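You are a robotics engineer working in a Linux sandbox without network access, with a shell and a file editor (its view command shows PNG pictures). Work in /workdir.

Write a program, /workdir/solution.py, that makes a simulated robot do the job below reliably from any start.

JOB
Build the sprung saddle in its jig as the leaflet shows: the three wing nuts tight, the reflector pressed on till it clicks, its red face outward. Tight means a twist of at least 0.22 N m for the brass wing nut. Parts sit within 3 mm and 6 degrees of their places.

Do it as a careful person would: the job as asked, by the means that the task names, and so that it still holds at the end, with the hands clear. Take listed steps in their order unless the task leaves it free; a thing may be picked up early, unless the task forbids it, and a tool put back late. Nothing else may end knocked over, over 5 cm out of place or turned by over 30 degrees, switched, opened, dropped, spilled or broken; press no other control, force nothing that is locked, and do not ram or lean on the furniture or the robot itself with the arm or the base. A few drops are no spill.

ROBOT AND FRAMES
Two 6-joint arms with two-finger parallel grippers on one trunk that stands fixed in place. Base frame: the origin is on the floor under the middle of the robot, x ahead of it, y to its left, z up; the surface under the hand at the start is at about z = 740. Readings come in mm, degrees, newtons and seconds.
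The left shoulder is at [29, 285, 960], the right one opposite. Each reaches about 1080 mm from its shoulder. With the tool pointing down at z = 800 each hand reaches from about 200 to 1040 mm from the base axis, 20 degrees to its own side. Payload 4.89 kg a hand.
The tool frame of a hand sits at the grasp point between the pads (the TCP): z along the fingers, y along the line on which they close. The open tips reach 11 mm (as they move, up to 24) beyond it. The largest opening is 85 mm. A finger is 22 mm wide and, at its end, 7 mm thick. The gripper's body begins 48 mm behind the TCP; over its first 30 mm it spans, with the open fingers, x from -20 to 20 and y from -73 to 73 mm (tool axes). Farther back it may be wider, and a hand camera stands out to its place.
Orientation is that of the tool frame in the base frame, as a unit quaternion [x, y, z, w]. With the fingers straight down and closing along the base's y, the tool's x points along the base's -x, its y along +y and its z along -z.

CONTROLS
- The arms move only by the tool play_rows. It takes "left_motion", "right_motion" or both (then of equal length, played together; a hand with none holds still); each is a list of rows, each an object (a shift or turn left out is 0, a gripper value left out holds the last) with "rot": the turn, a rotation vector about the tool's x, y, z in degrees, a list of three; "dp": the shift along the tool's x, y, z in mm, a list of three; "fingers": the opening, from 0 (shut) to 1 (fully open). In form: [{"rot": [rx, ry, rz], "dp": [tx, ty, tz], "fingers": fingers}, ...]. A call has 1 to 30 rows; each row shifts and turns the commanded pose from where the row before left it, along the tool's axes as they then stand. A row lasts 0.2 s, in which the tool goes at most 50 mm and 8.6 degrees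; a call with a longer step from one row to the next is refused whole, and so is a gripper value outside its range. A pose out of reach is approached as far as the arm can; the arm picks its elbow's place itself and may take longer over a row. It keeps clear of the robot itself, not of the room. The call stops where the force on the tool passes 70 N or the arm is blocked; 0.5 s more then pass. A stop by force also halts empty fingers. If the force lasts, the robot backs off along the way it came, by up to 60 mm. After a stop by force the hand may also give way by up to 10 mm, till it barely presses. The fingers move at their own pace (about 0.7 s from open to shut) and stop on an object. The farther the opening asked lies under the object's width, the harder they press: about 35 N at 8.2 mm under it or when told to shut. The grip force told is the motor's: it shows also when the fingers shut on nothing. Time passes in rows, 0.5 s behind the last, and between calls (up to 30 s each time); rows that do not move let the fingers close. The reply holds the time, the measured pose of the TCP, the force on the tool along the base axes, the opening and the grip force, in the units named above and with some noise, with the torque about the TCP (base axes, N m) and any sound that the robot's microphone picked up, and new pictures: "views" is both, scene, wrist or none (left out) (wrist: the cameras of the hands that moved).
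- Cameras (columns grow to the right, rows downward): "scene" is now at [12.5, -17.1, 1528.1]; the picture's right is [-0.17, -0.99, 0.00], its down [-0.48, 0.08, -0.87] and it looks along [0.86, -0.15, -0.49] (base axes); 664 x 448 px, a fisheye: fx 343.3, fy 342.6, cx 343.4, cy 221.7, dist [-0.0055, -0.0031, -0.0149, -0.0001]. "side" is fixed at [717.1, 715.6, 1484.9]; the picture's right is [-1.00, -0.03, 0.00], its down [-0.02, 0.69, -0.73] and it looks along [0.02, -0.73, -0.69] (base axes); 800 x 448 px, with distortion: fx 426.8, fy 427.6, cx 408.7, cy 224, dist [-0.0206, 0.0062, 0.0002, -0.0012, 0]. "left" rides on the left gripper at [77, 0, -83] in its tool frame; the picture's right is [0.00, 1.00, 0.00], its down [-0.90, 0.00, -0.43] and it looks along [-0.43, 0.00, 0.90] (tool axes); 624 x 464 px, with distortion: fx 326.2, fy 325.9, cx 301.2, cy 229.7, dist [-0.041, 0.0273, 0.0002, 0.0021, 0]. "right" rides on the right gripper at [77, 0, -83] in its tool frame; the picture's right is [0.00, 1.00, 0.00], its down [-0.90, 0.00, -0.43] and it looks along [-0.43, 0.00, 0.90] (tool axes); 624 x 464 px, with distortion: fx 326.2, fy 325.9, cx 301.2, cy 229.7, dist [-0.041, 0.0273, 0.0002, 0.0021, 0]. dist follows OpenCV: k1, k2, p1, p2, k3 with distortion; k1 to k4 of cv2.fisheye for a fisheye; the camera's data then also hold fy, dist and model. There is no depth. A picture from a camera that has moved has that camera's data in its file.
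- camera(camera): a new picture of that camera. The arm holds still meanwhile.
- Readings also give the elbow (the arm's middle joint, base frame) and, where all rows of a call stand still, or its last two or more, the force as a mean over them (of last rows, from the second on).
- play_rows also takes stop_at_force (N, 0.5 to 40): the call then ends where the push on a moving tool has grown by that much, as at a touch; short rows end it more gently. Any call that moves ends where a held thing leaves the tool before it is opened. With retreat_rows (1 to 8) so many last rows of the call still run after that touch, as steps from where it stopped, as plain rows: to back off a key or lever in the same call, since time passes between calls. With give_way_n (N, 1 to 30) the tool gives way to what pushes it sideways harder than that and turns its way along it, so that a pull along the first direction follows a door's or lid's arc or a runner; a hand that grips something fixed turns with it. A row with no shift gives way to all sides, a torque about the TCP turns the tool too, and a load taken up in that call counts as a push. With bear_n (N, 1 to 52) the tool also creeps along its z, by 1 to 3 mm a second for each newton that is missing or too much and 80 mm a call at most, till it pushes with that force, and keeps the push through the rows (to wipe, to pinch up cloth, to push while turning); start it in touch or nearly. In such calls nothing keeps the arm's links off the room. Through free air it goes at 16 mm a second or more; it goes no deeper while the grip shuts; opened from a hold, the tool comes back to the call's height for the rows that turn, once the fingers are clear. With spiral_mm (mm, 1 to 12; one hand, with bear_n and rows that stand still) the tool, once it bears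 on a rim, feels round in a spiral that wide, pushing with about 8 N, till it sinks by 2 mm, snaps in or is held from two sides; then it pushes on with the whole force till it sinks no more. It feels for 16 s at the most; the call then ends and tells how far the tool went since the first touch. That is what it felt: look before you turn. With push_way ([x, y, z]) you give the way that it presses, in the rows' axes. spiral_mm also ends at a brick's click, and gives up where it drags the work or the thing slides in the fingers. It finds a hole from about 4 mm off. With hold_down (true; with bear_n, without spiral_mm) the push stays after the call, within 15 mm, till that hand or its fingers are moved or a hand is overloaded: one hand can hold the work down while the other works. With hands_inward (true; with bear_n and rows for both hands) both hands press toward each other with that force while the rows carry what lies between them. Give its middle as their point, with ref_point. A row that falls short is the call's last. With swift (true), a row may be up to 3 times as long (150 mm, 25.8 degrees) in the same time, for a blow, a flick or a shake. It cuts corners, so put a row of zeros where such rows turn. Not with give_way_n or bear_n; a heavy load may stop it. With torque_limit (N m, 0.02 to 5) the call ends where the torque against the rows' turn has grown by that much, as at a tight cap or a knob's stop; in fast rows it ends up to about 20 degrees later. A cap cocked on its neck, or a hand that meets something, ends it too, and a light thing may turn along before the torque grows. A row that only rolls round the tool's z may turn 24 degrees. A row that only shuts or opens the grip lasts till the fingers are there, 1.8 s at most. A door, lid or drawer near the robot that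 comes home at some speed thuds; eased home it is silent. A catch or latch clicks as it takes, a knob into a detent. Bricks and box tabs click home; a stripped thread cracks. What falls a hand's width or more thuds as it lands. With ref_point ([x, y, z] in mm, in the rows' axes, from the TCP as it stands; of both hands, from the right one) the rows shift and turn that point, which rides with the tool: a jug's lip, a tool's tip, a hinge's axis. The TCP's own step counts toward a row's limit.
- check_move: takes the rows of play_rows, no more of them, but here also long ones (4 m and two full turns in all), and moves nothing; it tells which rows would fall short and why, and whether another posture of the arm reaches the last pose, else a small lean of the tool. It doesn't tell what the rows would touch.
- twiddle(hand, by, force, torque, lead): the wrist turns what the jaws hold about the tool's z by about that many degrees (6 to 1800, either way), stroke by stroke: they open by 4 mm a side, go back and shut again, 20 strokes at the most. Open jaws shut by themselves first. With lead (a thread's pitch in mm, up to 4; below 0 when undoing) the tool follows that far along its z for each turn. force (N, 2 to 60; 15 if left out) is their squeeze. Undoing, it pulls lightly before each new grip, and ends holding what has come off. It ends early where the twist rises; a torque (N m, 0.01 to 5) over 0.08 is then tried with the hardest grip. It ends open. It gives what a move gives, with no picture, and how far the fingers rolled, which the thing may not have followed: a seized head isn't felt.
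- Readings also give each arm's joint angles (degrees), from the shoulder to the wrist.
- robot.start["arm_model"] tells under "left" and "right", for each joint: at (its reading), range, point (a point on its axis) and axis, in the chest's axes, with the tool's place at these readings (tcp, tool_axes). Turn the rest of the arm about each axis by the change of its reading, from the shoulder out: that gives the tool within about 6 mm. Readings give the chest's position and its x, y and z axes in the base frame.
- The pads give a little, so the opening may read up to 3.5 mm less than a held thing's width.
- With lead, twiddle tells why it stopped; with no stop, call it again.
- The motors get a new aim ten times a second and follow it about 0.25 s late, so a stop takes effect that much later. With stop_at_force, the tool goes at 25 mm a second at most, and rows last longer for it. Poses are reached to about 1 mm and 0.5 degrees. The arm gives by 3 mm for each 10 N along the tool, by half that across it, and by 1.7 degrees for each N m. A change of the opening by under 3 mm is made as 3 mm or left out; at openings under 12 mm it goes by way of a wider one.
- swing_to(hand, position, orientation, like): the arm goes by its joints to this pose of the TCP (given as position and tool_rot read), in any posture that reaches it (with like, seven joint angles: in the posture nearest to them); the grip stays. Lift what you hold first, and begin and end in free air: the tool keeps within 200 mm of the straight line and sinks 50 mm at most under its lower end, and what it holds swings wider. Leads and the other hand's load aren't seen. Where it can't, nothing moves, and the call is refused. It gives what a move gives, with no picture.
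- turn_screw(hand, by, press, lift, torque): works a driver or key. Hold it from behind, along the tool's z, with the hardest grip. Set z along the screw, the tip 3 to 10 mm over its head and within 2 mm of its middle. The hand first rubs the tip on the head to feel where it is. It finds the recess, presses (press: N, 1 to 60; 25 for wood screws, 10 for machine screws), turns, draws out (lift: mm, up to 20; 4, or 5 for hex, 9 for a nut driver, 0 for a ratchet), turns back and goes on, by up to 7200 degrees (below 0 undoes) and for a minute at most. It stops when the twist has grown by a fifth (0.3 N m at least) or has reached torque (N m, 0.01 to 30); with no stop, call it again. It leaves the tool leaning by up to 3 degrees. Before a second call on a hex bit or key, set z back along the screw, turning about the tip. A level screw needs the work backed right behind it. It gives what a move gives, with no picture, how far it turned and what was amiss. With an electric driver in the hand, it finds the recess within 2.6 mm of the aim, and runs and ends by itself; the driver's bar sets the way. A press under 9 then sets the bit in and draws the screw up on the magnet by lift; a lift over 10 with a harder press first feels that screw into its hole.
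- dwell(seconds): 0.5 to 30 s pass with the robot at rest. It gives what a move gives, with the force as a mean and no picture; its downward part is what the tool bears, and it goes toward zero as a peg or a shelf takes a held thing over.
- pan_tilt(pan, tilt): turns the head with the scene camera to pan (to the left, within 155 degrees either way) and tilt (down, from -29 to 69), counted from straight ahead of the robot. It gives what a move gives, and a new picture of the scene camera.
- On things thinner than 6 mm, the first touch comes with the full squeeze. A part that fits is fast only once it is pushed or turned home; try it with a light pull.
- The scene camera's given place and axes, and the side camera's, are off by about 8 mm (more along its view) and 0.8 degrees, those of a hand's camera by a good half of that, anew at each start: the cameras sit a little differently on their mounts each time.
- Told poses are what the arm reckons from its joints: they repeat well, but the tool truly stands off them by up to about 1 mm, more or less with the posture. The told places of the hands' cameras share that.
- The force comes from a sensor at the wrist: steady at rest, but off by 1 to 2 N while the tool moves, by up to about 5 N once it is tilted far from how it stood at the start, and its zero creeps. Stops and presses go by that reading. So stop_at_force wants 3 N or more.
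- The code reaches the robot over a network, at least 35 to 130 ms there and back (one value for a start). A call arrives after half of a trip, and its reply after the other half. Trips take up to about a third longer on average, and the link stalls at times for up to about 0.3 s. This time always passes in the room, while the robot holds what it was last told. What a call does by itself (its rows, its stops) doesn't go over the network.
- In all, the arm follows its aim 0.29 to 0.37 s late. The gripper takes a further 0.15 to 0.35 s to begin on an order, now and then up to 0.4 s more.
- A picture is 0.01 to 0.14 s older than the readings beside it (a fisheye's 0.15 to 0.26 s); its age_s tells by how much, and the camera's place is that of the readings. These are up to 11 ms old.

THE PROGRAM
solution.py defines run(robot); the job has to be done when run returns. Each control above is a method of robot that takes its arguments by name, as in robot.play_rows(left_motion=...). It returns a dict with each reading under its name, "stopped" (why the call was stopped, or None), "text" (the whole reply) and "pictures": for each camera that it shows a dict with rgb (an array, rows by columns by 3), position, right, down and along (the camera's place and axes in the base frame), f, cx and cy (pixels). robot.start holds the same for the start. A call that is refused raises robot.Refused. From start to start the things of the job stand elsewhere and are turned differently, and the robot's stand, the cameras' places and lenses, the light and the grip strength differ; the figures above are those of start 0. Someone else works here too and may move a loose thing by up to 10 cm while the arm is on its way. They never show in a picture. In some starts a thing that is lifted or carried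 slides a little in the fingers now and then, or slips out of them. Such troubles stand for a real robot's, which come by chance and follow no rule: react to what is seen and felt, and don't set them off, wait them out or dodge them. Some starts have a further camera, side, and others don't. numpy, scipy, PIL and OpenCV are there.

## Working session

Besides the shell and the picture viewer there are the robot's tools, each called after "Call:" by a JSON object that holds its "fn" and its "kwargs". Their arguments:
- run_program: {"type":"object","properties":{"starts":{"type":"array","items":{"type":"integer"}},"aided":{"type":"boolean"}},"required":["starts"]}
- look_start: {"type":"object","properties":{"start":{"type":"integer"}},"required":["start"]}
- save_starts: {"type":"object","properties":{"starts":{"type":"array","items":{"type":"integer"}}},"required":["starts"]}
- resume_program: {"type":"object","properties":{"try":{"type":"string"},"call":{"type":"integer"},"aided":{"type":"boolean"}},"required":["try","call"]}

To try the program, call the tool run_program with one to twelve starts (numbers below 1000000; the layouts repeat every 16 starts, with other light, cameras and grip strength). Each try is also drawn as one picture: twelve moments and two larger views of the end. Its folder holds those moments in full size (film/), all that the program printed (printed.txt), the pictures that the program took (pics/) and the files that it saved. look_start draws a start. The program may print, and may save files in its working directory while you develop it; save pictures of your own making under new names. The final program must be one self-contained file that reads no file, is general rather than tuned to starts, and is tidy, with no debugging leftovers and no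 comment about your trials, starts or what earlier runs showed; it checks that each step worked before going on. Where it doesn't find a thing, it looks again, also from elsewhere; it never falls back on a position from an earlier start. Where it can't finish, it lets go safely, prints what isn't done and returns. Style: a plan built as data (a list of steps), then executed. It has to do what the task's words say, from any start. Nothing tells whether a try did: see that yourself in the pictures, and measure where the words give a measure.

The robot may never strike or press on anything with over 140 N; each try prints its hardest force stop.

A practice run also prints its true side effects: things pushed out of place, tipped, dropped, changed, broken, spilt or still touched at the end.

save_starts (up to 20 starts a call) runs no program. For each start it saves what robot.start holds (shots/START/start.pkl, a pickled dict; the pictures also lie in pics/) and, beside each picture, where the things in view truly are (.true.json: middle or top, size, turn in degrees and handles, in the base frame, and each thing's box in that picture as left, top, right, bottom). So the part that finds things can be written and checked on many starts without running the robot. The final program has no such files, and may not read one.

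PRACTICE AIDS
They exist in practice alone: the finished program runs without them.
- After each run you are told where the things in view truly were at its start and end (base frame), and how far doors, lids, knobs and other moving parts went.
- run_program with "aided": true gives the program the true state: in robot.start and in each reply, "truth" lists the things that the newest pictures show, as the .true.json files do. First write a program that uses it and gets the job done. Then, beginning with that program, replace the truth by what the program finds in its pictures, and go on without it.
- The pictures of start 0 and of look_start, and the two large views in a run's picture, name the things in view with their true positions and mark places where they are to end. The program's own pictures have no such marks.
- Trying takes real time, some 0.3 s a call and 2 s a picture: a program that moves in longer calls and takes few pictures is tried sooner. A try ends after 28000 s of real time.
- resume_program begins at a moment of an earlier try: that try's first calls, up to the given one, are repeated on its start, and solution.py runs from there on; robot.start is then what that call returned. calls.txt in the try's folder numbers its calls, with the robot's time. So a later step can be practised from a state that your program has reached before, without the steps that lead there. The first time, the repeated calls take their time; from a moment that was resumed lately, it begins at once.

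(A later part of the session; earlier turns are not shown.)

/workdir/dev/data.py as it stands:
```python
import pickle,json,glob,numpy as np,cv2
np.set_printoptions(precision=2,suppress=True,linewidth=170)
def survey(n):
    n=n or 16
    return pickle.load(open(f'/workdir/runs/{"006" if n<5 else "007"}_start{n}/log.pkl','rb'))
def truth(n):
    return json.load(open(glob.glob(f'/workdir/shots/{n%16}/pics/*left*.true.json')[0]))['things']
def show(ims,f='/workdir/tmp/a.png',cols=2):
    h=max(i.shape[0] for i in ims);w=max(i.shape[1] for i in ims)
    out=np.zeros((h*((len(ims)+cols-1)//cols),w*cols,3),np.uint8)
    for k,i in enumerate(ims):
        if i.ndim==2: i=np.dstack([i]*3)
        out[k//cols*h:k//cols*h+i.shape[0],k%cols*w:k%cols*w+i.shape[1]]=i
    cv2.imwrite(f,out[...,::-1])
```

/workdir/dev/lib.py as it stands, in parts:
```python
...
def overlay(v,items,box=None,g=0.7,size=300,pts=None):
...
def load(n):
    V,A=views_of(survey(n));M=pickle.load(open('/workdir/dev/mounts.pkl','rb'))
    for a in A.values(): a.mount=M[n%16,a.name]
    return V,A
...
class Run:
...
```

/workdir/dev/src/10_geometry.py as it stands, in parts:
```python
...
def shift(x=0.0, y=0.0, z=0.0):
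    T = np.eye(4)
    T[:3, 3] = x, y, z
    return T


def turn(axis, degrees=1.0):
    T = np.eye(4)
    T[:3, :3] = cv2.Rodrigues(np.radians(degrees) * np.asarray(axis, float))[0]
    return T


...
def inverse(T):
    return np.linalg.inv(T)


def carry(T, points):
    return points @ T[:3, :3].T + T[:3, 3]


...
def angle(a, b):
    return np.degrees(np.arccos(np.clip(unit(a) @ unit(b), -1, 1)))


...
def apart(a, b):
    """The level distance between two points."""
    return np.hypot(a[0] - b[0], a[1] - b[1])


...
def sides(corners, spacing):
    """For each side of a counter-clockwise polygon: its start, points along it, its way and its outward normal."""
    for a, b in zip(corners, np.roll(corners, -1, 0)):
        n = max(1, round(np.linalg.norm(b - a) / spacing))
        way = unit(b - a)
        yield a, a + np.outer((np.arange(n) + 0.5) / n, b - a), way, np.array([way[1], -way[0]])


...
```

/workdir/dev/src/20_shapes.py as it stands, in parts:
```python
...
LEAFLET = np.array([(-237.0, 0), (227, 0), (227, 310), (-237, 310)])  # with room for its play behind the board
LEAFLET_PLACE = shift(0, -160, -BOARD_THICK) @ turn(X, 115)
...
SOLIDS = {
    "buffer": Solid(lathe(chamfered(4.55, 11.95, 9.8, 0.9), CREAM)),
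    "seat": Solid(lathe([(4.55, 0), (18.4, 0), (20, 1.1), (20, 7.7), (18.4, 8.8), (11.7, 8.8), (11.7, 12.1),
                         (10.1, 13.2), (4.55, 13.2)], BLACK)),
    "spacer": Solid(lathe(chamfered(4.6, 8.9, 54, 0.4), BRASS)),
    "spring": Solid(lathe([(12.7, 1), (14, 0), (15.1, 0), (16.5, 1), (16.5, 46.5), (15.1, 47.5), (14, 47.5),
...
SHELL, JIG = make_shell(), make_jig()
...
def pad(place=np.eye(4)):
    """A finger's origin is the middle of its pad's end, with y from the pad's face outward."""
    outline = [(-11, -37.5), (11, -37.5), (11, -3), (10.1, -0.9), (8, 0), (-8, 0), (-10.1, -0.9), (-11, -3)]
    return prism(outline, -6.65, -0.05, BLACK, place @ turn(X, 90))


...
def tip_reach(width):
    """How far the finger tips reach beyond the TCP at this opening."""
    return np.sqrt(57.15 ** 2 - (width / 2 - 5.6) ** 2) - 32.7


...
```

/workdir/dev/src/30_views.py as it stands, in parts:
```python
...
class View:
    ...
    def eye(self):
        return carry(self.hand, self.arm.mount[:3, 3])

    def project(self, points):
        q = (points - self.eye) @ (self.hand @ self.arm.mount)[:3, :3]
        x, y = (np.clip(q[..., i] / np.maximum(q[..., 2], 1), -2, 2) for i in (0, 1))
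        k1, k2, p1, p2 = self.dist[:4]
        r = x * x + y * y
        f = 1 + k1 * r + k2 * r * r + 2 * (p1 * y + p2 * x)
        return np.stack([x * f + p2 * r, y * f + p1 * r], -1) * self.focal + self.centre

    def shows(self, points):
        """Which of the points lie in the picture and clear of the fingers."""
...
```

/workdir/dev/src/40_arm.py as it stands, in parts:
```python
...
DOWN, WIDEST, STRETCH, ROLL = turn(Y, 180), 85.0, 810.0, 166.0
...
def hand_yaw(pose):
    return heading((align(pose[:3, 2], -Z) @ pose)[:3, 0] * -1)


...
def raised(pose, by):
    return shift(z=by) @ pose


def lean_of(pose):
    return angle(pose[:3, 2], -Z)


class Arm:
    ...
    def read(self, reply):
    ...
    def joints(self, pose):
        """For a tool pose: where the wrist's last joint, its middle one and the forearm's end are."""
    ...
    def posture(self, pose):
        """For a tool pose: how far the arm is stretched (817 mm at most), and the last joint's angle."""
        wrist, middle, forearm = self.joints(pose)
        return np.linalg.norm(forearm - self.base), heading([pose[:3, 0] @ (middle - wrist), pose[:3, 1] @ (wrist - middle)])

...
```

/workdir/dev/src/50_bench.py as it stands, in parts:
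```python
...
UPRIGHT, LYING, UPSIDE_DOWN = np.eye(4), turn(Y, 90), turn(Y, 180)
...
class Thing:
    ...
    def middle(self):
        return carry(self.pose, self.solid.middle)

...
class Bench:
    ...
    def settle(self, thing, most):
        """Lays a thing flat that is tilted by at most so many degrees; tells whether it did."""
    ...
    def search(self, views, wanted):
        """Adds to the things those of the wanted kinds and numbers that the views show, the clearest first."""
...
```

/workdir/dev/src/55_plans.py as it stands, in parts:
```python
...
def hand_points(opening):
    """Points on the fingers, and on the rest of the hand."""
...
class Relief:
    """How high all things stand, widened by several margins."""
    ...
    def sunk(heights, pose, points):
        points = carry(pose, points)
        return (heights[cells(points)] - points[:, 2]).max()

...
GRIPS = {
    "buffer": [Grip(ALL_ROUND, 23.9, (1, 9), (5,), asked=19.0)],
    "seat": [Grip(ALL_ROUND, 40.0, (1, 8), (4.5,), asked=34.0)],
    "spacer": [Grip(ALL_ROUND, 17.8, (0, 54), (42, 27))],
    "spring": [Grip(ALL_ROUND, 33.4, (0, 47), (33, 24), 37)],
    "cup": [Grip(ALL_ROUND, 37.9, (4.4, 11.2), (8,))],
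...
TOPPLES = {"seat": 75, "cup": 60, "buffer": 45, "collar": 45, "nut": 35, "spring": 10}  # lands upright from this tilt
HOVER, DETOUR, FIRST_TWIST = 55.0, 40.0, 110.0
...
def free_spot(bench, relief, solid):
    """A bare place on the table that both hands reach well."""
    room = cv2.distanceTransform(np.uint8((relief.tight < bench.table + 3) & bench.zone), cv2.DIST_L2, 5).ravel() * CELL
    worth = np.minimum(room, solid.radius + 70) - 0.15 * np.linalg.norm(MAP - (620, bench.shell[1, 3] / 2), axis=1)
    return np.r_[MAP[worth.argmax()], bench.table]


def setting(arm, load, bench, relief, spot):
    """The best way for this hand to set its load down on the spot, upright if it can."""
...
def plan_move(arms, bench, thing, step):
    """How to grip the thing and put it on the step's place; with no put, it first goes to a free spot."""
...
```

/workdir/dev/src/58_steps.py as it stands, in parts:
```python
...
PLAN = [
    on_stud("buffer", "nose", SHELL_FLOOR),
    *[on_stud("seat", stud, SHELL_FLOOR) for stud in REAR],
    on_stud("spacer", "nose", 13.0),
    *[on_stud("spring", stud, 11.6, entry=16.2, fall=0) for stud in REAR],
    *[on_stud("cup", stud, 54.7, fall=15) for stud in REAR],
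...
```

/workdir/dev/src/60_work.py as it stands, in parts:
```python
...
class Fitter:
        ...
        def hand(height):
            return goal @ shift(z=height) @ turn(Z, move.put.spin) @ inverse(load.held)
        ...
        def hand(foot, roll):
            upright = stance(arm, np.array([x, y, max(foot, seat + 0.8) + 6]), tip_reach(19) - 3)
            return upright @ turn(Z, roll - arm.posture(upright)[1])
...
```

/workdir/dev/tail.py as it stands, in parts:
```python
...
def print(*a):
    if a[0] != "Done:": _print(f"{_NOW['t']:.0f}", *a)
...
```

```bash
cd /workdir; for s in 0 2 7 12; do echo "=== $s"; cat runs/018_start$s/printed.txt | tail -8; grep -E "TROUBLE|MISSING|STOP|HEARD|slot|set_down|sight None|inspect False" runs/018_start$s/trace.txt | cut -c1-170; done; grep -A45 "== nut on the nose" runs/018_start0/trace.txt | cut -c1-170
```

```text
=== 0
end 1036.5 built 18 pictures 105 cpu 72 real 2036 mem 432
 237.8 c87    set_down
 974.3 c389      fit find_slot v98 [-1.29 -0.11  1.36  0.51  0.1  -0.17] 0.62
 974.3 c389     slot 0.67 [-0.95  0.31  0.  ]
 974.3 c389      fit find_slot v98 [-1.29 -0.11  1.36  0.51  0.1  -0.17] 0.62
 974.3 c389     slot -0.41 [ 0.95 -0.31 -0.  ]
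 981.1 c392   set_down
1001.9 c400      fit find_slot v101 [-0.04 -0.03  0.19  0.1   0.16 -0.04] 0.74
1001.9 c400     slot 0.0 [ 0. -0.  1.]
1001.9 c400      fit find_slot v101 [-0.04 -0.03  0.19  0.1   0.16 -0.04] 0.74
1001.9 c400     slot -0.17 [-0.  0. -1.]
1030.7 c416    HEARD snap
=== 2
end 1008.5 built 18 pictures 101 cpu 67 real 2157 mem 432
 329.6 c129   inspect False buffer [628.8 302.7 744.1] tilt 1 [-15.2 -57.3  -0.9]
 329.6 c129   MISSING {'buffer': 1}
 966.1 c375      fit find_slot v97 [ 0.06 -0.03  0.01 -0.41 -0.09  0.  ] 0.7
 966.1 c375     slot 0.0 [-0.    0.01  1.  ]
 966.1 c375      fit find_slot v97 [ 0.06 -0.03  0.01 -0.41 -0.09  0.  ] 0.7
 966.1 c375     slot -0.32 [ 0.   -0.01 -1.  ]
1002.7 c392    HEARD snap
=== 7
972 Trouble: the reflector left the right hand
end 1064.4 built 18 pictures 118 cpu 77 real 2061 mem 432
 900.1 c357      fit find_slot v94 [ 1.52 -0.05  1.48  0.36 -0.11 -0.03] 0.65
 900.1 c357     slot 0.52 [0.96 0.29 0.  ]
 900.1 c357      fit find_slot v94 [ 1.52 -0.05  1.48  0.36 -0.11 -0.03] 0.65
 900.1 c357     slot -0.43 [-0.96 -0.29 -0.  ]
 907.1 c360   set_down
 936.8 c369      fit find_slot v99 [-1.3   1.32  1.29  0.02  0.55  0.25] 0.67
 936.8 c369     slot 0.6 [-0.86  0.51  0.01]
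 936.8 c369      fit find_slot v99 [-1.3   1.32  1.29  0.02  0.55  0.25] 0.67
 936.8 c369     slot -0.46 [ 0.86 -0.51 -0.01]
 943.5 c372   set_down
 963.5 c380      fit find_slot v102 [-0.25 -0.22  1.06  0.41  0.2  -0.29] 0.7
 963.5 c380     slot 0.0 [ 0.   -0.01  1.  ]
 963.5 c380      fit find_slot v102 [-0.25 -0.22  1.06  0.41  0.2  -0.29] 0.7
 963.5 c380     slot -0.18 [-0.    0.01 -1.  ]
 971.9 c384    HEARD thud
 971.9 c384    STOP stopped in row 9 (right hand): the held thing left the tool; the commanded pose is now the measured one
 971.9 c384   TROUBLE the reflector left the right hand
 978.6 c388   sight None
 978.6 c388   MISSING {'reflector': 1}
1005.1 c395      fit find_slot v111 [-0.67  0.17  0.56  0.19  1.05  0.1 ] 0.61
1005.1 c395     slot 1.12 [-1.   -0.02  0.02]
1005.1 c395      fit find_slot v111 [-0.67  0.17  0.56  0.19  1.05  0.1 ] 0.61
1005.1 c395     slot -0.45 [ 1.    0.02 -0.02]
1012.1 c398   set_down
1029.3 c405      fit find_slot v114 [-0.07  0.13  0.46 -0.23  0.23  0.19] 0.73
1029.3 c405     slot 0.0 [0. 0. 1.]
1029.3 c405      fit find_slot v114 [-0.07  0.13  0.46 -0.23  0.23  0.19] 0.73
1029.3 c405     slot -0.29 [-0. -0. -1.]
1058.5 c422    HEARD snap
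=== 12
278 Trouble: the cup left the right hand
end 979.1 built 18 pictures 106 cpu 65 real 1983 mem 428
 278.5 c111    HEARD thud
 278.5 c111    STOP stopped in row 12 (right hand): the held thing left the tool; the commanded pose is now the measured one
 278.5 c111   TROUBLE the cup left the right hand
 285.2 c115   sight None
 285.2 c115   MISSING {'cup': 1}
 434.3 c182   set_down
 943.0 c385      fit find_slot v102 [ 0.11  0.11 -0.29  0.55 -0.06  0.12] 0.66
 943.0 c385     slot 0.0 [-0.   -0.01  1.  ]
 943.0 c385      fit find_slot v102 [ 0.11  0.11 -0.29  0.55 -0.06  0.12] 0.66
 943.0 c385     slot -0.08 [ 0.    0.01 -1.  ]
 971.8 c401    HEARD snap
 434.0 c177 == nut on the nose stud cpu 57 real 612 mem 432
 434.0 c177   choose left nut [ 681.2 -208.6  759.3] tilt 0 cost 6 direct True lean 0 yaw -21 open 37
 444.1 c180      fit inspect v73 [-0.24 -0.23 -0.28 -0.01  0.3  -0.17] 0.67
 444.1 c180      fit inspect v73 [-0.11  0.12 -0.02 -0.    0.    0.06] 0.65
 444.1 c180   inspect True nut [ 680.9 -208.7  759.4] tilt 0 [-0.1  0.3 -0.6]
 444.1 c180   grip left nut [ 680.9 -208.7  759.4] tilt 0 cost 2 direct False lean 0 yaw -21 open 37
 448.9 c182     feel short 0.0 F [0.  0.7 0.6] w 36.8 lean 0 at [ 681.  -209.   775.3]
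 450.4 c183    gripped 18.9 34.1 [-0.1  0.5  0.7] [ 0.12 -0.26  0.65]
 453.9 c184      fit refit_load v74 [-0.53  0.01  0.1   0.14 -0.29  0.14] 0.6
 453.9 c184    held 18.9 34.5 [ 0.8 -0.5 -0.5]
 453.9 c184      fit refit_shell v74 [ 0.17 -0.26 -0.02  0.    0.01 -0.09] 0.83
 456.5 c186     feel short 11.27 F [0.3 0.3 1.1] w 18.9 lean 0 at [829.2  90.3 863.7]
 460.1 c187     twist False [829.2  90.1 863.3] F [0.6 0.1 3.5] M [-0.02  0.03  0.05] w 18.9 j -66.0
 461.8 c188     feel short 6.0 F [-0.3  0.9 -1.3] w 18.9 lean 0 at [829.1  90.1 863.3]
 467.6 c192      fit refit_shell v75 [-0.71  0.53 -0.04  0.    0.01  0.09] 0.61
 467.6 c192      fit sight v75 [ 0.01 -0.47 -0.18  0.18 -0.26  0.76] 0.74
 467.6 c192   sight [ 0.06 -0.44  7.32]
 473.4 c194     feel short 0.0 F [-0.2  0.4  0.3] w 52.0 lean 0 at [828.6  91.  863.4]
 477.2 c196     twist False [829.5  90.2 863. ] F [ 3.4 -1.2  0.6] M [-0.01 -0.04  0.06] w 18.9 j -15.1
 484.8 c198     twist False [829.5  90.4 862.7] F [ 4.2 -0.4  2.3] M [-0.1   0.04  0.04] w 18.9 j -15.2
 492.8 c200     twist False [830.1  90.4 861.2] F [ 3.7 -0.2  0.5] M [-0.06  0.02  0.04] w 18.9 j -15.2
 500.4 c202     twist False [829.3  90.5 860.6] F [ 2.8  0.1 -0.1] M [-0.11 -0.14  0.04] w 18.9 j -15.2
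 508.8 c204     twist False [829.9  90.4 859.3] F [ 4.  -0.5  0.2] M [-0.14 -0.03  0.04] w 18.9 j -15.2
 516.4 c206     twist False [829.5  90.5 858.9] F [ 2.7 -0.1  2.5] M [-0.11 -0.12  0.03] w 18.9 j -15.2
 523.7 c208     twist False [829.5  90.7 857.3] F [ 3.4 -0.4  0.1] M [-0.06 -0.09  0.04] w 18.9 j -15.3
 531.2 c210     twist False [829.4  90.7 857. ] F [ 3.4 -0.2  0.4] M [-0.01 -0.04  0.05] w 18.9 j -15.2
 538.6 c212     twist False [829.6  90.5 856.4] F [ 4.7 -0.7  3.5] M [-0.01  0.04  0.04] w 18.9 j -15.3
 546.7 c214     twist False [829.   90.7 855.3] F [ 3.7 -0.3  0.5] M [-0.1   0.01  0.05] w 18.9 j -15.2
 554.4 c216     twist False [829.1  90.8 854.6] F [ 0.1 -0.1  2.9] M [0.01 0.01 0.05] w 18.9 j -15.2
 561.1 c218     twist True [829.2  90.9 854.3] F [0.1 0.3 1.1] M [-0.05 -0.02 -0.05] w 18.9 j 73.4
 562.7 c219     twist False [829.2  90.9 854.3] F [0.7 0.3 0.4] M [-0.07  0.09  0.06] w 18.9 j 66.1
 564.2 c220     twist False [829.2  90.8 854.2] F [-0.2  0.1  0.1] M [-0.05 -0.01  0.07] w 18.9 j 58.2
 565.7 c221     twist False [829.2  90.8 854.2] F [0.  0.2 0.5] M [-0.05  0.01  0.09] w 18.9 j 50.2
 567.2 c222     twist False [829.3  90.8 854.2] F [0.1 0.1 0. ] M [-0.03  0.02  0.12] w 18.9 j 42.0
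 568.8 c223     twist False [829.3  90.8 854.2] F [0.5 0.1 0.3] M [-0.03  0.08  0.13] w 18.9 j 34.3
 570.3 c224     twist False [829.3  90.8 854.1] F [0.3 0.8 0.3] M [-0.15  0.07  0.12] w 18.9 j 26.3
 571.9 c225     twist False [829.   90.8 854.2] F [-1.6  0.4  0.3] M [-0.1   0.07  0.14] w 18.9 j 18.2
 573.4 c226     twist False [829.1  91.1 854.2] F [-1.2  1.   0.3] M [0.02 0.15 0.08] w 18.9 j 10.1
 574.9 c227     twist False [828.4  91.4 854. ] F [-3.8  2.   0.6] M [-0.02  0.15  0.02] w 18.5 j 2.2
 576.5 c228     twist False [829.5  91.2 854.2] F [0.6 2.2 0.1] M [ 0.05 -0.07  0.13] w 17.6 j -5.9
 578.0 c229     twist False [829.7  91.1 854.2] F [ 1.1  2.5 -0.2] M [ 0.08 -0.06  0.3 ] w 18.5 j -13.3
 579.5 c230     twist False [829.5  91.2 854.2] F [2.9 1.9 0.4] M [ 0.03 -0.03  0.19] w 18.5 j -21.6
 581.2 c231     twist False [829.6  91.2 854.2] F [0.9 2.7 0.4] M [0.01 0.06 0.16] w 18.5 j -29.8
 582.7 c232     twist False [829.5  91.2 854.1] F [3.1 1.8 0.3] M [0.02 0.   0.23] w 18.5 j -37.8
 588.3 c234     twist True [830.1  91.2 857.2] F [3.  0.3 0.7] M [-0.08  0.05  0.09] w 17.9 j 141.3
 589.8 c235     twist False [830.2  90.9 857.2] F [ 3.8 -1.3 -0.2] M [-0.12 -0.38  0.73] w 19.2 j 134.8
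```

View /workdir/runs/018_start7/film.png

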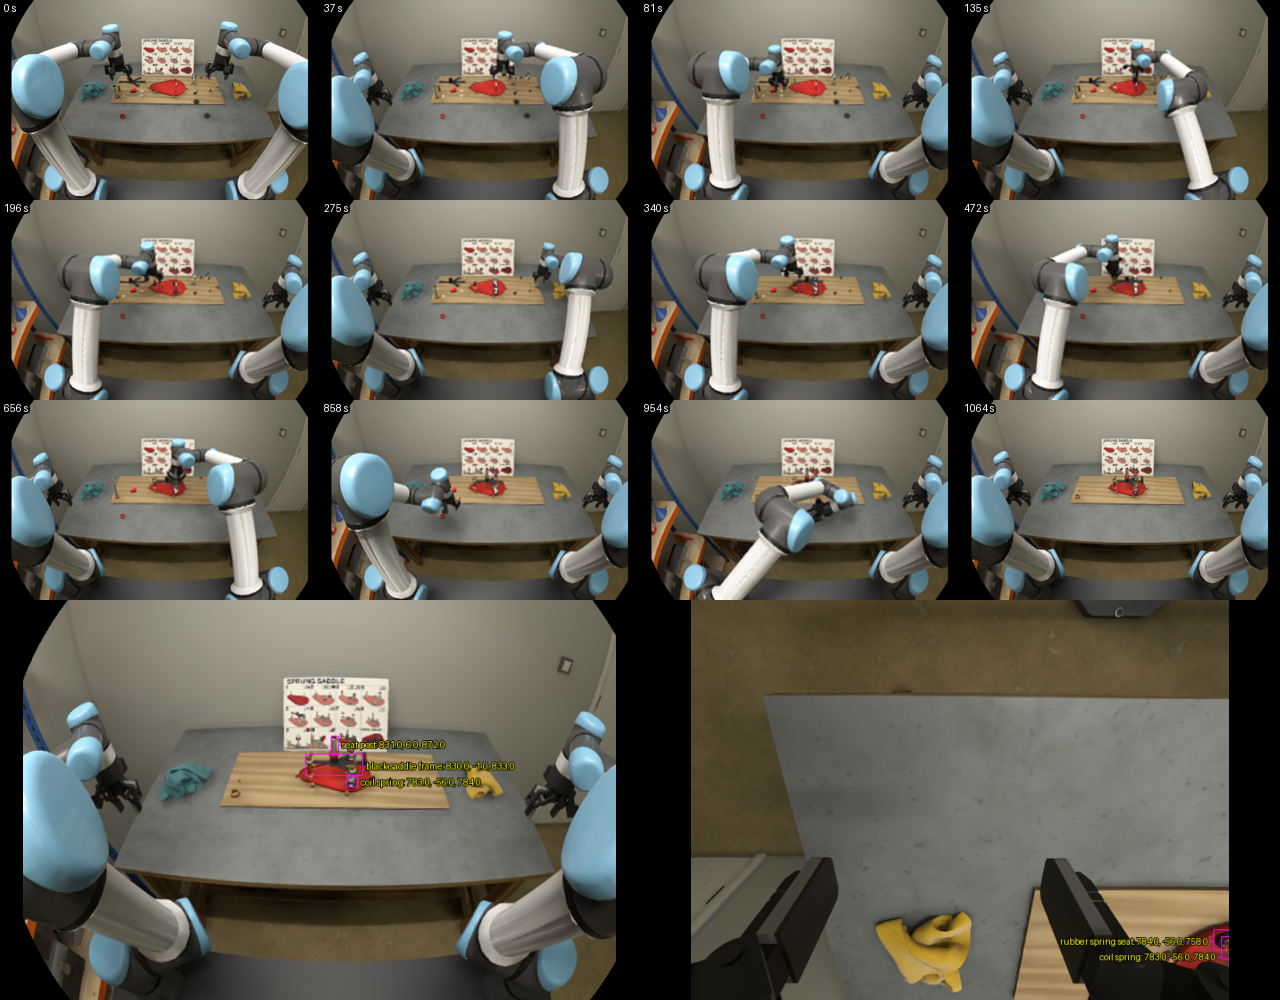

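```bash
cd /workdir; cat > dev/sumry.py <<'E'
# sumry.py prefix: a short account of each run's trace
import sys,glob,re
for d in sorted(glob.glob(f'/workdir/runs/{sys.argv[1]}*')):
    try: L=open(d+'/trace.txt').read().split('\n')
    except OSError: continue
    print('===',d.split('/')[-1],open(d+'/printed.txt').read().strip().split('\n')[-1][:150])
    tw=None;out=[];T=[];low=[];step=''
    for l in L:
        if ' == ' in l: step=l.split('== ')[1].split(' cpu')[0]
        if 'twist' in l: tw=l
        if ' sight ' in l and 'fit' not in l and tw: T.append(re.search(r'M \[(.*?)\]',tw).group(1).split()[-1]);tw=None
        if re.search('TROUBLE|MISSING|HEARD (?!snap)|sight None|inspect False|set_down|Traceback|Error',l): out.append(f'{l[:12]} [{step}] '+l[12:].strip()[:110])
        m=re.search(r'fit (\w+) (v\d+) .*\] ([\d.]+)$',l)
        if m and float(m.group(3))<0.33 and m.group(1) in('refit_load','sight','line_up','refit_shell'): low.append(f'{m.group(1)}:{m.group(2)}:{m.group(3)}({step.split()[0]})')
    print('  torques',T[1::2] if len(T)==6 else T,'snap',sum('HEARD snap' in l for l in L),'low',' '.join(low[:14]));[print('  ',o) for o in out[:25]]
E
python dev/sumry.py 018
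cat > tmp/v.py <<'E'
exec(open('/workdir/dev/lib.py').read())
ims=[]
for s in (0,2,7,12):
    R=Run(f'018_start{s}');v=R[len(R.views)-1];ims.append((255*(v.rgb/255)**.7).astype(np.uint8))
cv2.imwrite('/workdir/tmp/a.png',np.vstack([np.hstack(ims[:2]),np.hstack(ims[2:])])[...,::-1])
E
python tmp/v.py
```

```text
=== 018_start0 end 1036.5 built 18 pictures 105 cpu 72 real 2036 mem 432
  torques ['0.73', '0.58', '0.59'] snap 1 low 
    237.8 c87   [spring on the rear left stud] set_down
    981.1 c392  [reflector on the tab] set_down
=== 018_start12 end 979.1 built 18 pictures 106 cpu 65 real 1983 mem 428
  torques ['0.61', '0.52', '0.52'] snap 1 low sight:v39:0.3(spring) sight:v50:0.17(cup) sight:v51:0.16(cup)
    278.5 c111  [cup on the rear left stud] HEARD thud
    278.5 c111  [cup on the rear left stud] TROUBLE the cup left the right hand
    285.2 c115  [cup on the rear left stud] sight None
    285.2 c115  [cup on the rear left stud] MISSING {'cup': 1}
    434.3 c182  [nut on the nose stud] set_down
=== 018_start2 end 1008.5 built 18 pictures 101 cpu 67 real 2157 mem 432
  torques ['0.68', '0.54', '0.59'] snap 1 low 
    329.6 c129  [buffer on the nose stud] inspect False buffer [628.8 302.7 744.1] tilt 1 [-15.2 -57.3  -0.9]
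    329.6 c129  [buffer on the nose stud] MISSING {'buffer': 1}
=== 018_start7 end 1064.4 built 18 pictures 118 cpu 77 real 2061 mem 432
  torques ['0.64', '0.51', '0.63'] snap 1 low refit_load:v95:0.17(reflector) sight:v103:0.12(reflector) sight:v104:0.11(reflector)
    907.1 c360  [reflector on the tab] set_down
    943.5 c372  [reflector on the tab] set_down
    971.9 c384  [reflector on the tab] HEARD thud
    971.9 c384  [reflector on the tab] TROUBLE the reflector left the right hand
    978.6 c388  [reflector on the tab] sight None
    978.6 c388  [reflector on the tab] MISSING {'reflector': 1}
   1012.1 c398  [reflector on the tab] set_down
```

View /workdir/tmp/a.png

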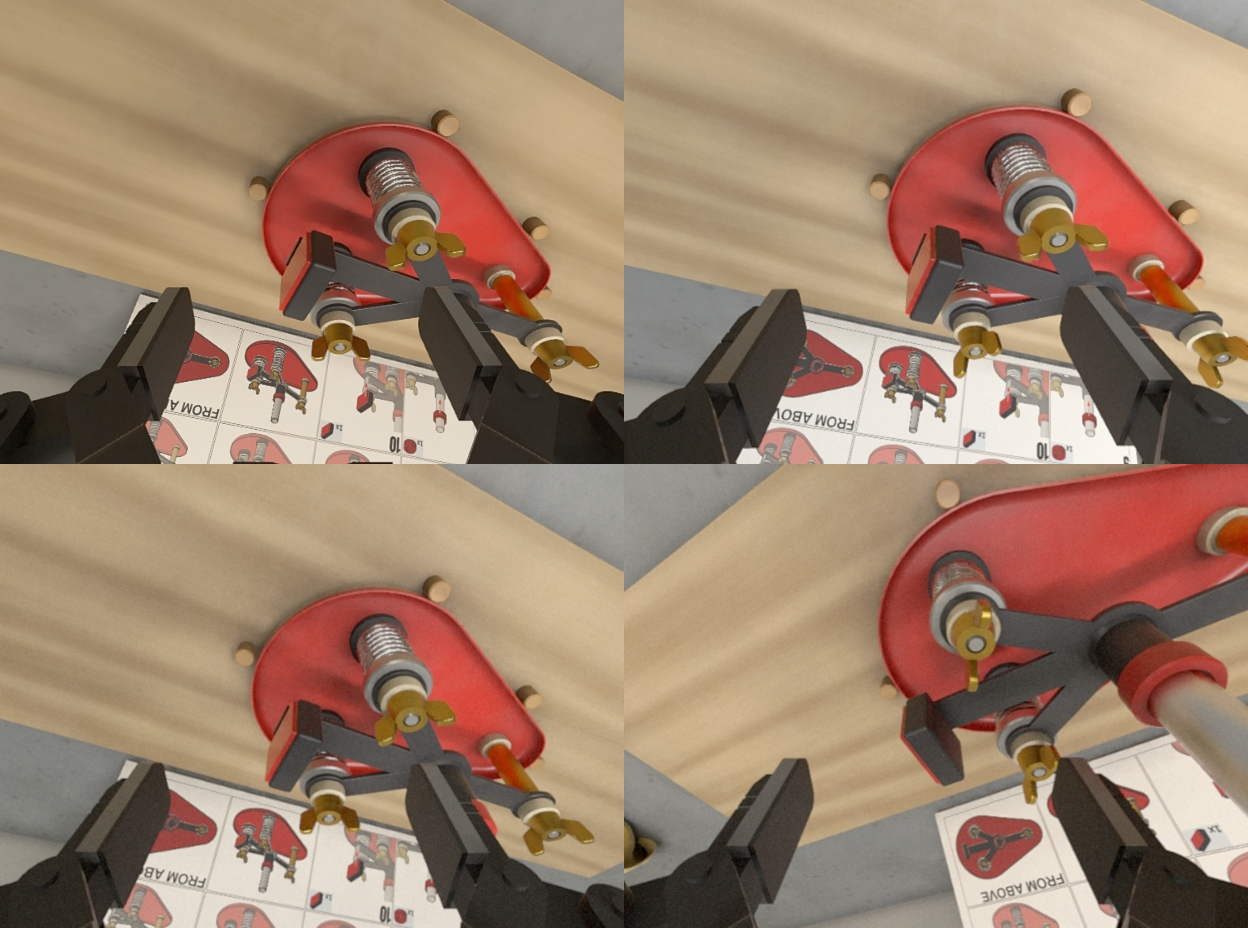

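```bash
cd /workdir; cat dev/data.py; cat > tmp/v.py <<'E'
exec(open('/workdir/dev/lib.py').read())
BS=pickle.load(open('/workdir/dev/benches.pkl','rb'))
B,T=BS[14];print(B.jig.round(2))
V,A=load(14)
ims=[]
for k,p in T:
    if k=='nut': print(carry(p,SOLIDS['nut'].middle).round(1),carry(inverse(B.jig)@p,SOLIDS['nut'].middle).round(1),p[:3,:3].round(2))
P=np.array([998,-214,748.])
vs=sorted((v for v in V if v.shows(P[None])[0]),key=lambda v:np.linalg.norm(v.eye-P))[:4]
for v in vs:
    c=v.project(P);print(v.eye.round())
    ims.append(overlay(v,[(SOLIDS[k],p) for k,p in T if k=='nut'][:0]+[(JIG,B.jig)],box=(*c,90),size=500,pts=carry(B.jig@LEAFLET_PLACE,np.pad(np.concatenate([a for _,a,_,_ in sides(LEAFLET,4)]),((0,0),(0,1))))))
cv2.imwrite('/workdir/tmp/a.png',np.vstack([np.hstack(ims[:2]),np.hstack(ims[2:])])[...,::-1])
E
python tmp/v.py
```

```text
import pickle,json,glob,numpy as np,cv2
np.set_printoptions(precision=2,suppress=True,linewidth=170)
def survey(n):
    n=n or 16
    return pickle.load(open(f'/workdir/runs/{"006" if n<5 else "007"}_start{n}/log.pkl','rb'))
def truth(n):
    return json.load(open(glob.glob(f'/workdir/shots/{n%16}/pics/*left*.true.json')[0]))['things']
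def show(ims,f='/workdir/tmp/a.png',cols=2):
    h=max(i.shape[0] for i in ims);w=max(i.shape[1] for i in ims)
    out=np.zeros((h*((len(ims)+cols-1)//cols),w*cols,3),np.uint8)
    for k,i in enumerate(ims):
        if i.ndim==2: i=np.dstack([i]*3)
        out[k//cols*h:k//cols*h+i.shape[0],k%cols*w:k%cols*w+i.shape[1]]=i
    cv2.imwrite(f,out[...,::-1])
[[  0.    -1.     0.   829.77]
 [  1.     0.    -0.   103.56]
 [  0.     0.     1.   748.5 ]
 [  0.     0.     0.     1.  ]]
[ 815.2 -291.   759.3] [-394.6   14.1   10.9] [[-0.92 -0.4   0.01]
 [ 0.4  -0.92  0.  ]
 [ 0.01  0.01  1.  ]]
[ 664.1 -137.7  748.8] [-241.5  165.4    0.2] [[-0.07 -0.05 -1.  ]
 [-0.94 -0.33  0.08]
 [-0.33  0.94 -0.03]]
[ 997.8 -214.2  748.5] [-317.5 -168.4    0.3] [[-0.14 -0.01  0.99]
 [ 0.93  0.35  0.13]
 [-0.35  0.94 -0.04]]
[ 780. -300. 1042.]
[ 642.  -70. 1083.]
[ 511. -321. 1083.]
[ 504. -191. 1149.]
```

View /workdir/tmp/a.png

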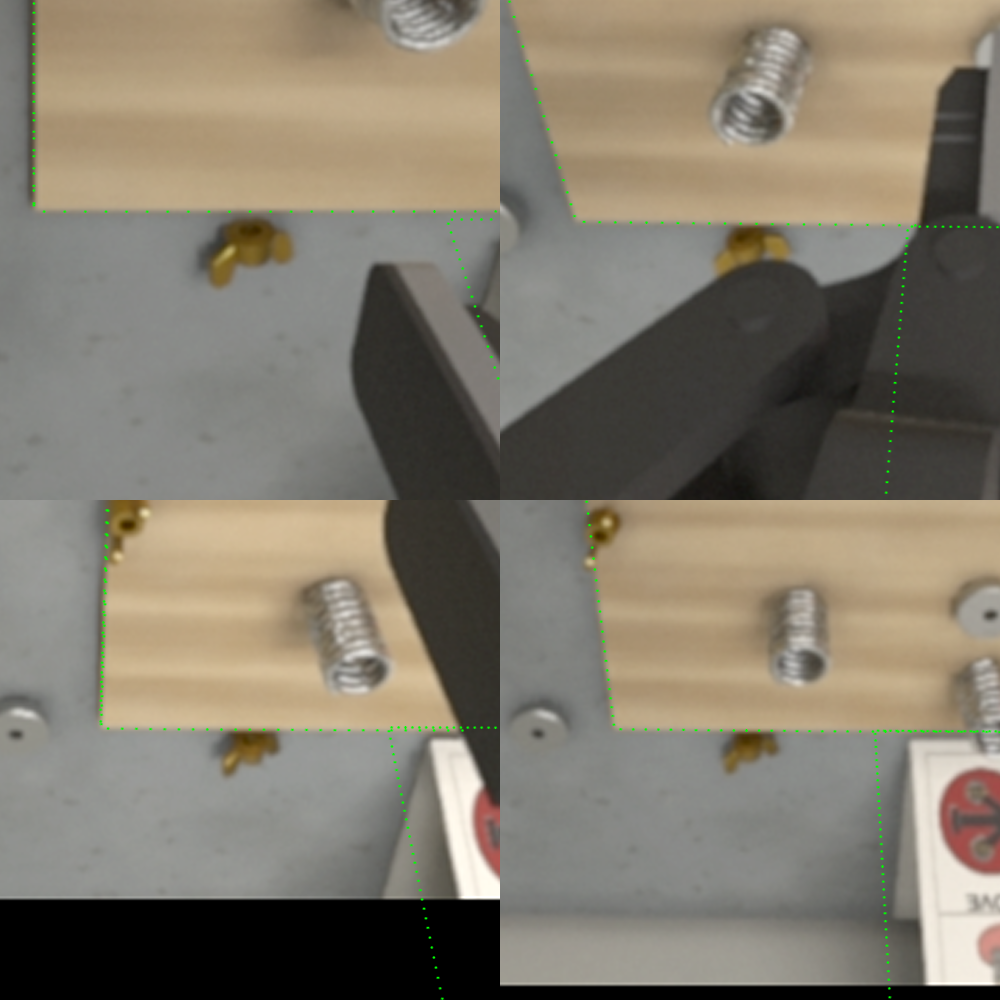

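```bash
cd /workdir; cat > dev/dry.py <<'E'
import os;os.environ['OPENBLAS_NUM_THREADS']='1'
exec(open('/workdir/dev/lib.py').read());cv2.setNumThreads(1)
BS=pickle.load(open('/workdir/dev/benches.pkl','rb'))
class R: pass
def setup(n):
    r=R();r.start=pickle.load(open(f'/workdir/shots/{n}/start.pkl','rb'));arms=[Arm(r,k) for k in('left','right')]
    B,T=BS[n];B.things=[Thing(*t) for t in T];B.built=[];return B,arms
def carry_out(arms,B,t,step,verbose,lim=(40,75)):
    for k in range(4):
        t1=time.time();m=plan_move(arms,B,t,step)
        if not m.pick: print('  NO PLAN',step.name,t.middle.round(),'tilt',round(angle(t.pose[:3,2],Z)),t.pose[:3,2]);return 0
        pick,ld,direct=m.pick,m.load,bool(m.put);rel=Relief(B,t)
        put=m.put or setting(pick.arm,ld,B,rel,free_spot(B,rel,t.solid))
        if verbose or m.cost>lim[not direct]: print(f"  {step.name:30s} {t.middle.round()} tilt {angle(t.pose[:3,2],Z):3.0f} {pick.arm.name:5s} pick {pick.cost:3.0f} w {pick.grip.width} lean {lean_of(pick.hand):2.0f} yaw {hand_yaw(pick.hand):4.0f} gap {pick.opening-pick.grip.width:.0f} | {'put' if direct else 'SET'} {put.cost:3.0f} lean {lean_of(put.hand):2.0f} yaw {hand_yaw(put.hand):4.0f} spare {put.spare:.0f} tilt {angle((put.hand@ld.held)[:3,2],Z):.0f} {time.time()-t1:.1f}s")
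        if direct: return k+1
        t.pose=put.hand@ld.held;t.moves+=1;B.settle(t,TOPPLES.get(t.kind,0)+5)
    print('  ENDLESS',step.name);return 0
def dry(n,B,arms,verbose):
    print('==',n);t0=time.time();moves=0
    for step in PLAN:
        t=min((t for t in B.things if t.kind==step.kind),key=lambda t:apart(t.middle,(B.shell@step.place)[:3,3]))
        moves+=carry_out(arms,B,t,step,verbose)
        B.things.remove(t);B.built.append((step.kind,step.place))
    print('  moves',moves,'time %.0f'%(time.time()-t0),flush=True)
if __name__=='__main__' and len(sys.argv)>1:
  for n in map(int,sys.argv[1:]): dry(n,*setup(n),len(sys.argv)==2)
E
cat > tmp/v.py <<'E'
exec(open('/workdir/dev/dry.py').read())
B,arms=setup(14)
t=[t for t in B.things if t.kind=='nut' and t.middle[0]>990][0]
B.things=[x for x in B.things if x.kind in('nut','post','collar','reflector')];B.built=[(s.kind,s.place) for s in PLAN[:12]]
ar,be=Relief(B),Relief(B,t)
print(arms[1].base)
for grip in GRIPS['nut']:
  for spin in grip.spins:
    for lean in range(-180,180,10):
        frame=t.pose@turn(Z,spin);hand=frame@shift(z=grip.anchors[0])@turn(Y,-lean)@DOWN@shift(z=8-tip_reach(grip.width))
        if hand[2,2]<-.5 and abs(hand[2,1])<.45:
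            a=arms[1];tips,body=hand_points(round(grip.width+10))
            if hand[0,2]>-0.1: print(grip.width,spin,lean,'lean %.0f yaw %.0f'%(lean_of(hand),hand_yaw(hand)),np.round(a.posture(hand)),np.round(a.posture(raised(hand,HOVER))),'tips %.0f body %.0f joints %.0f'%(be.sunk(be.tight,hand,tips)+1.5,be.sunk(be.loose,hand,body)+4,be.sunk(be.wide,UPRIGHT,a.joints(hand))+62),round(hand[2,1],2))
E
python tmp/v.py
```

```text
[  60.  -419.9  960. ]
38.0 90 -150 lean 60 yaw -160 [712. 162.] [701. 162.] tips 16 body 16 joints 40 0.35
38.0 90 -140 lean 51 yaw -162 [718. 164.] [710. 164.] tips 15 body 10 joints -3 0.35
38.0 90 -130 lean 42 yaw -164 [734. 167.] [730. 167.] tips 15 body 4 joints -44 0.35
38.0 90 -120 lean 34 yaw -166 [760. 171.] [758. 171.] tips 14 body -1 joints -81 0.35
38.0 90 -110 lean 27 yaw -168 [793. 175.] [794. 175.] tips 12 body 15 joints -114 0.35
38.0 90 -100 lean 22 yaw -170 [833. 178.] [836. 178.] tips 11 body 70 joints -138 0.35
38.0 90 -90 lean 20 yaw -172 [ 878. -178.] [ 882. -178.] tips 10 body 129 joints -43 0.35
38.0 270 90 lean 20 yaw 8 [878.   2.] [882.   2.] tips 10 body 24 joints -43 -0.35
38.0 270 100 lean 22 yaw 10 [833.  -2.] [836.  -2.] tips 11 body -2 joints -138 -0.35
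38.0 270 110 lean 27 yaw 12 [793.  -5.] [794.  -5.] tips 12 body -6 joints -114 -0.35
38.0 270 120 lean 34 yaw 14 [760.  -9.] [758.  -9.] tips 14 body -1 joints -81 -0.35
38.0 270 130 lean 42 yaw 16 [734. -13.] [730. -13.] tips 15 body 4 joints -44 -0.35
38.0 270 140 lean 51 yaw 18 [718. -16.] [710. -16.] tips 15 body 17 joints -3 -0.35
38.0 270 150 lean 60 yaw 20 [712. -18.] [701. -18.] tips 16 body 39 joints 40 -0.35
37.0 110 -150 lean 58 yaw -172 [702. 177.] [691. 177.] tips 6 body 1 joints 50 0.01
37.0 110 -140 lean 48 yaw -172 [706. 177.] [699. 177.] tips 6 body -10 joints 4 0.01
37.0 110 -130 lean 38 yaw -172 [722. 177.] [719. 177.] tips 5 body -16 joints -39 0.01
37.0 110 -120 lean 28 yaw -172 [748. 177.] [748. 177.] tips 4 body -21 joints -78 0.01
37.0 110 -110 lean 18 yaw -172 [782. 177.] [785. 177.] tips 3 body -26 joints -111 0.01
37.0 110 -100 lean 8 yaw -172 [823. 177.] [827. 177.] tips 1 body -30 joints -179 0.01
37.0 110 -90 lean 2 yaw -172 [868. 177.] [873. 177.] tips -0 body -1 joints -194 0.01
37.0 290 90 lean 2 yaw 8 [868.  -3.] [873.  -3.] tips -0 body -1 joints -194 -0.01
37.0 290 100 lean 8 yaw 8 [823.  -3.] [827.  -3.] tips 1 body -30 joints -179 -0.01
37.0 290 110 lean 18 yaw 8 [782.  -3.] [785.  -3.] tips 3 body -26 joints -111 -0.01
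37.0 290 120 lean 28 yaw 8 [748.  -3.] [748.  -3.] tips 4 body -21 joints -78 -0.01
37.0 290 130 lean 38 yaw 8 [722.  -3.] [719.  -3.] tips 5 body -13 joints -39 -0.01
37.0 290 140 lean 48 yaw 8 [706.  -3.] [699.  -3.] tips 6 body 10 joints 4 -0.01
37.0 290 150 lean 58 yaw 8 [702.  -3.] [691.  -3.] tips 6 body 34 joints 50 -0.01
```

```bash
cd /workdir; for s in 0 2 7 12; do tail -32 runs/018_start$s/trace.txt | grep -E "sight|feel|HEARD|held" | grep -v "fit " | tail -7| cut -c1-150; echo; done; sed -n '/971.9/,$p' runs/018_start7/trace.txt | head -24 | cut -c1-150; grep -B12 "set_down" runs/018_start7/trace.txt | sed -n 8,32p | cut -c1-170
```

```text
1007.0 c402     feel short 0.0 F [ 1.4 -2.  -0.1] w 33.5 lean 0 at [581.6   3.6 775.7]
1011.9 c404    held 16.4 35.0 
1015.4 c406     feel short 5.43 F [ 1.  -2.   0.7] w 16.4 lean 0 at [ 829.4 -102.4  856.9]
1019.9 c409   sight [-0.22  0.84  0.9 ]
1024.0 c411     feel short 5.43 F [ 0.8 -2.3  0.9] w 0.0 lean 0 at [ 828.1 -101.9  874.3]
1030.7 c416    HEARD snap
1033.2 c418   sight [-0.06  1.11 -0.2 ]

 970.9 c377     feel short 0.0 F [1.2 0.3 0.6] w 34.1 lean 20 at [789.2 251.7 783.6]
 977.6 c379    held 16.3 31.7 
 981.2 c381     feel short 5.21 F [1.2 0.3 1.8] w 16.3 lean 22 at [ 821.  -151.7  855.1]
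 991.6 c385   sight [-0.18  0.54  0.33]
 995.7 c387     feel short 6.22 F [ 0.2  0.9 -0.1] w 0.0 lean 0 at [ 828.2 -151.4  874. ]
1002.7 c392    HEARD snap
1005.4 c394   sight [ 0.06  1.03 -1.07]

1038.9 c409    held 16.4 32.9 
1041.6 c411     feel short 19.48 F [ 0.5  0.8 -0.2] w 16.4 lean 1 at [ 828.9 -101.1  871. ]
1043.4 c412     feel short 5.1 F [ 1.2  0.7 -0.2] w 16.4 lean 1 at [ 827.8 -100.9  856.6]
1047.0 c415   sight [-0.05  0.82  3.58]
1051.9 c417     feel short 2.99 F [0.5 0.5 1.2] w 0.0 lean 0 at [827.3 -99.4 874.6]
1058.5 c422    HEARD snap
1061.1 c424   sight [-0.18  0.86 -0.32]

 947.6 c387     feel short 0.0 F [-0.5  0.2  0.4] w 34.0 lean 10 at [792.2 401.1 785. ]
 953.6 c389    held 16.5 41.9 
 957.0 c391     feel short 4.59 F [-0.3  0.5  1.7] w 16.5 lean 11 at [825.4  -1.6 856.5]
 961.2 c394   sight [-0.06  0.81  1.08]
 965.2 c396     feel short 5.22 F [-0.1  0.7  1.3] w 0.0 lean 0 at [828.   -0.5 874.1]
 971.8 c401    HEARD snap
 975.0 c403   sight [ 0.83  0.82 -1.11]

 971.9 c384    HEARD thud
 971.9 c384    STOP stopped in row 9 (right hand): the held thing left the tool; the commanded pose is now the measured one
 971.9 c384   TROUBLE the reflector left the right hand
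 975.9 c387      fit refit_shell v103 [-0.24 -0.14  0.12 -0.    0.01 -0.  ] 0.71
 975.9 c387      fit sight v103 [-0.03 -0.09 -0.65 -0.2   0.21  1.21] 0.12
 978.6 c388      fit refit_shell v104 [ 0.07 -0.05  0.18 -0.01  0.01  0.07] 0.67
 978.6 c388      fit sight v104 [-0.2   0.02  0.17 -0.26  0.25  0.72] 0.11
 978.6 c388   sight None
 978.6 c388   MISSING {'reflector': 1}
 985.6 c391   search {'reflector': 1} left {} ['reflector [632.9 -80.9 747.6] tilt 90 0.66']
 985.6 c391   choose right reflector [632.9 -80.9 747.6] tilt 90 cost 69 direct False lean 40 yaw 1 open 61
 993.0 c393      fit inspect v109 [-0.08 -0.46  0.11  0.11  0.66  0.16] 0.62
 993.0 c393      fit inspect v109 [ 0.6  -0.14  0.05 -0.    0.   -0.19] 0.58
1005.1 c395      fit find_slot v111 [-0.67  0.17  0.56  0.19  1.05  0.1 ] 0.61
1005.1 c395     slot 1.12 [-1.   -0.02  0.02]
1005.1 c395      fit find_slot v111 [-0.67  0.17  0.56  0.19  1.05  0.1 ] 0.61
1005.1 c395     slot -0.45 [ 1.    0.02 -0.02]
1005.1 c395   inspect True reflector [633.5 -81.5 747.2] tilt 90 
1005.1 c395   grip right reflector [633.5 -81.5 747.2] tilt 90 cost 13 direct False lean 40 yaw 1 open 61
1010.2 c397     feel short 0.0 F [-0.6  1.  -1.7] w 60.8 lean 40 at [625.3 -82.1 765.3]
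1012.1 c398    gripped 44.0 32.4 [-0.7  0.9 -1.8] [ 0.89 -0.42  0.56]
1012.1 c398   set_down
1016.5 c399      fit refit_load v112 [-1.21 -0.21  0.07 -0.15 -0.64  0.15] 0.54
1016.5 c399    held 44.0 32.7 
 900.1 c357     slot -0.43 [-0.96 -0.29 -0.  ]
 900.1 c357   inspect True reflector [794.7 247.1 756.1] tilt 90 
 900.1 c357   grip left reflector [794.7 247.1 756.1] tilt 90 cost 18 direct False lean 30 yaw -163 open 61
 905.0 c359     feel short 0.0 F [0.8 1.6 1.4] w 61.2 lean 30 at [801.4 248.5 774.6]
 907.1 c360    gripped 44.0 32.9 [0.4 1.6 1.8] [-0.12 -0.71 -0.29]
 907.1 c360   set_down
--
 918.6 c363     feel short 11.05 F [-0.4 -1.3 -0.3] w 44.0 lean 20 at [580.3   3.2 773.6]
 920.8 c365   choose left reflector [579.3   3.3 753.6] tilt 90 cost 108 direct False lean 40 yaw -30 open 61
 925.5 c367      fit inspect v97 [-0.27  0.22 -2.45  3.19  4.29 -0.16] 0.46
 925.5 c367      fit inspect v97 [ 0.5  -0.55  0.03 -0.01  0.01  0.8 ] 0.61
 936.8 c369      fit find_slot v99 [-1.3   1.32  1.29  0.02  0.55  0.25] 0.67
 936.8 c369     slot 0.6 [-0.86  0.51  0.01]
 936.8 c369      fit find_slot v99 [-1.3   1.32  1.29  0.02  0.55  0.25] 0.67
 936.8 c369     slot -0.46 [ 0.86 -0.51 -0.01]
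 936.8 c369   inspect True reflector [583.5   1.  747.1] tilt 90 
 936.8 c369   grip left reflector [583.5   1.  747.1] tilt 90 cost 11 direct False lean 30 yaw -31 open 61
 941.6 c371     feel short 0.0 F [-1.  -1.9 -2.2] w 61.2 lean 30 at [577.6   4.7 764.9]
 943.5 c372    gripped 44.0 32.3 [-1.  -2.  -1.7] [ 0.18  0.43 -0.69]
 943.5 c372   set_down
--
 985.6 c391   search {'reflector': 1} left {} ['reflector [632.9 -80.9 747.6] tilt 90 0.66']
 985.6 c391   choose right reflector [632.9 -80.9 747.6] tilt 90 cost 69 direct False lean 40 yaw 1 open 61
 993.0 c393      fit inspect v109 [-0.08 -0.46  0.11  0.11  0.66  0.16] 0.62
 993.0 c393      fit inspect v109 [ 0.6  -0.14  0.05 -0.    0.   -0.19] 0.58
```

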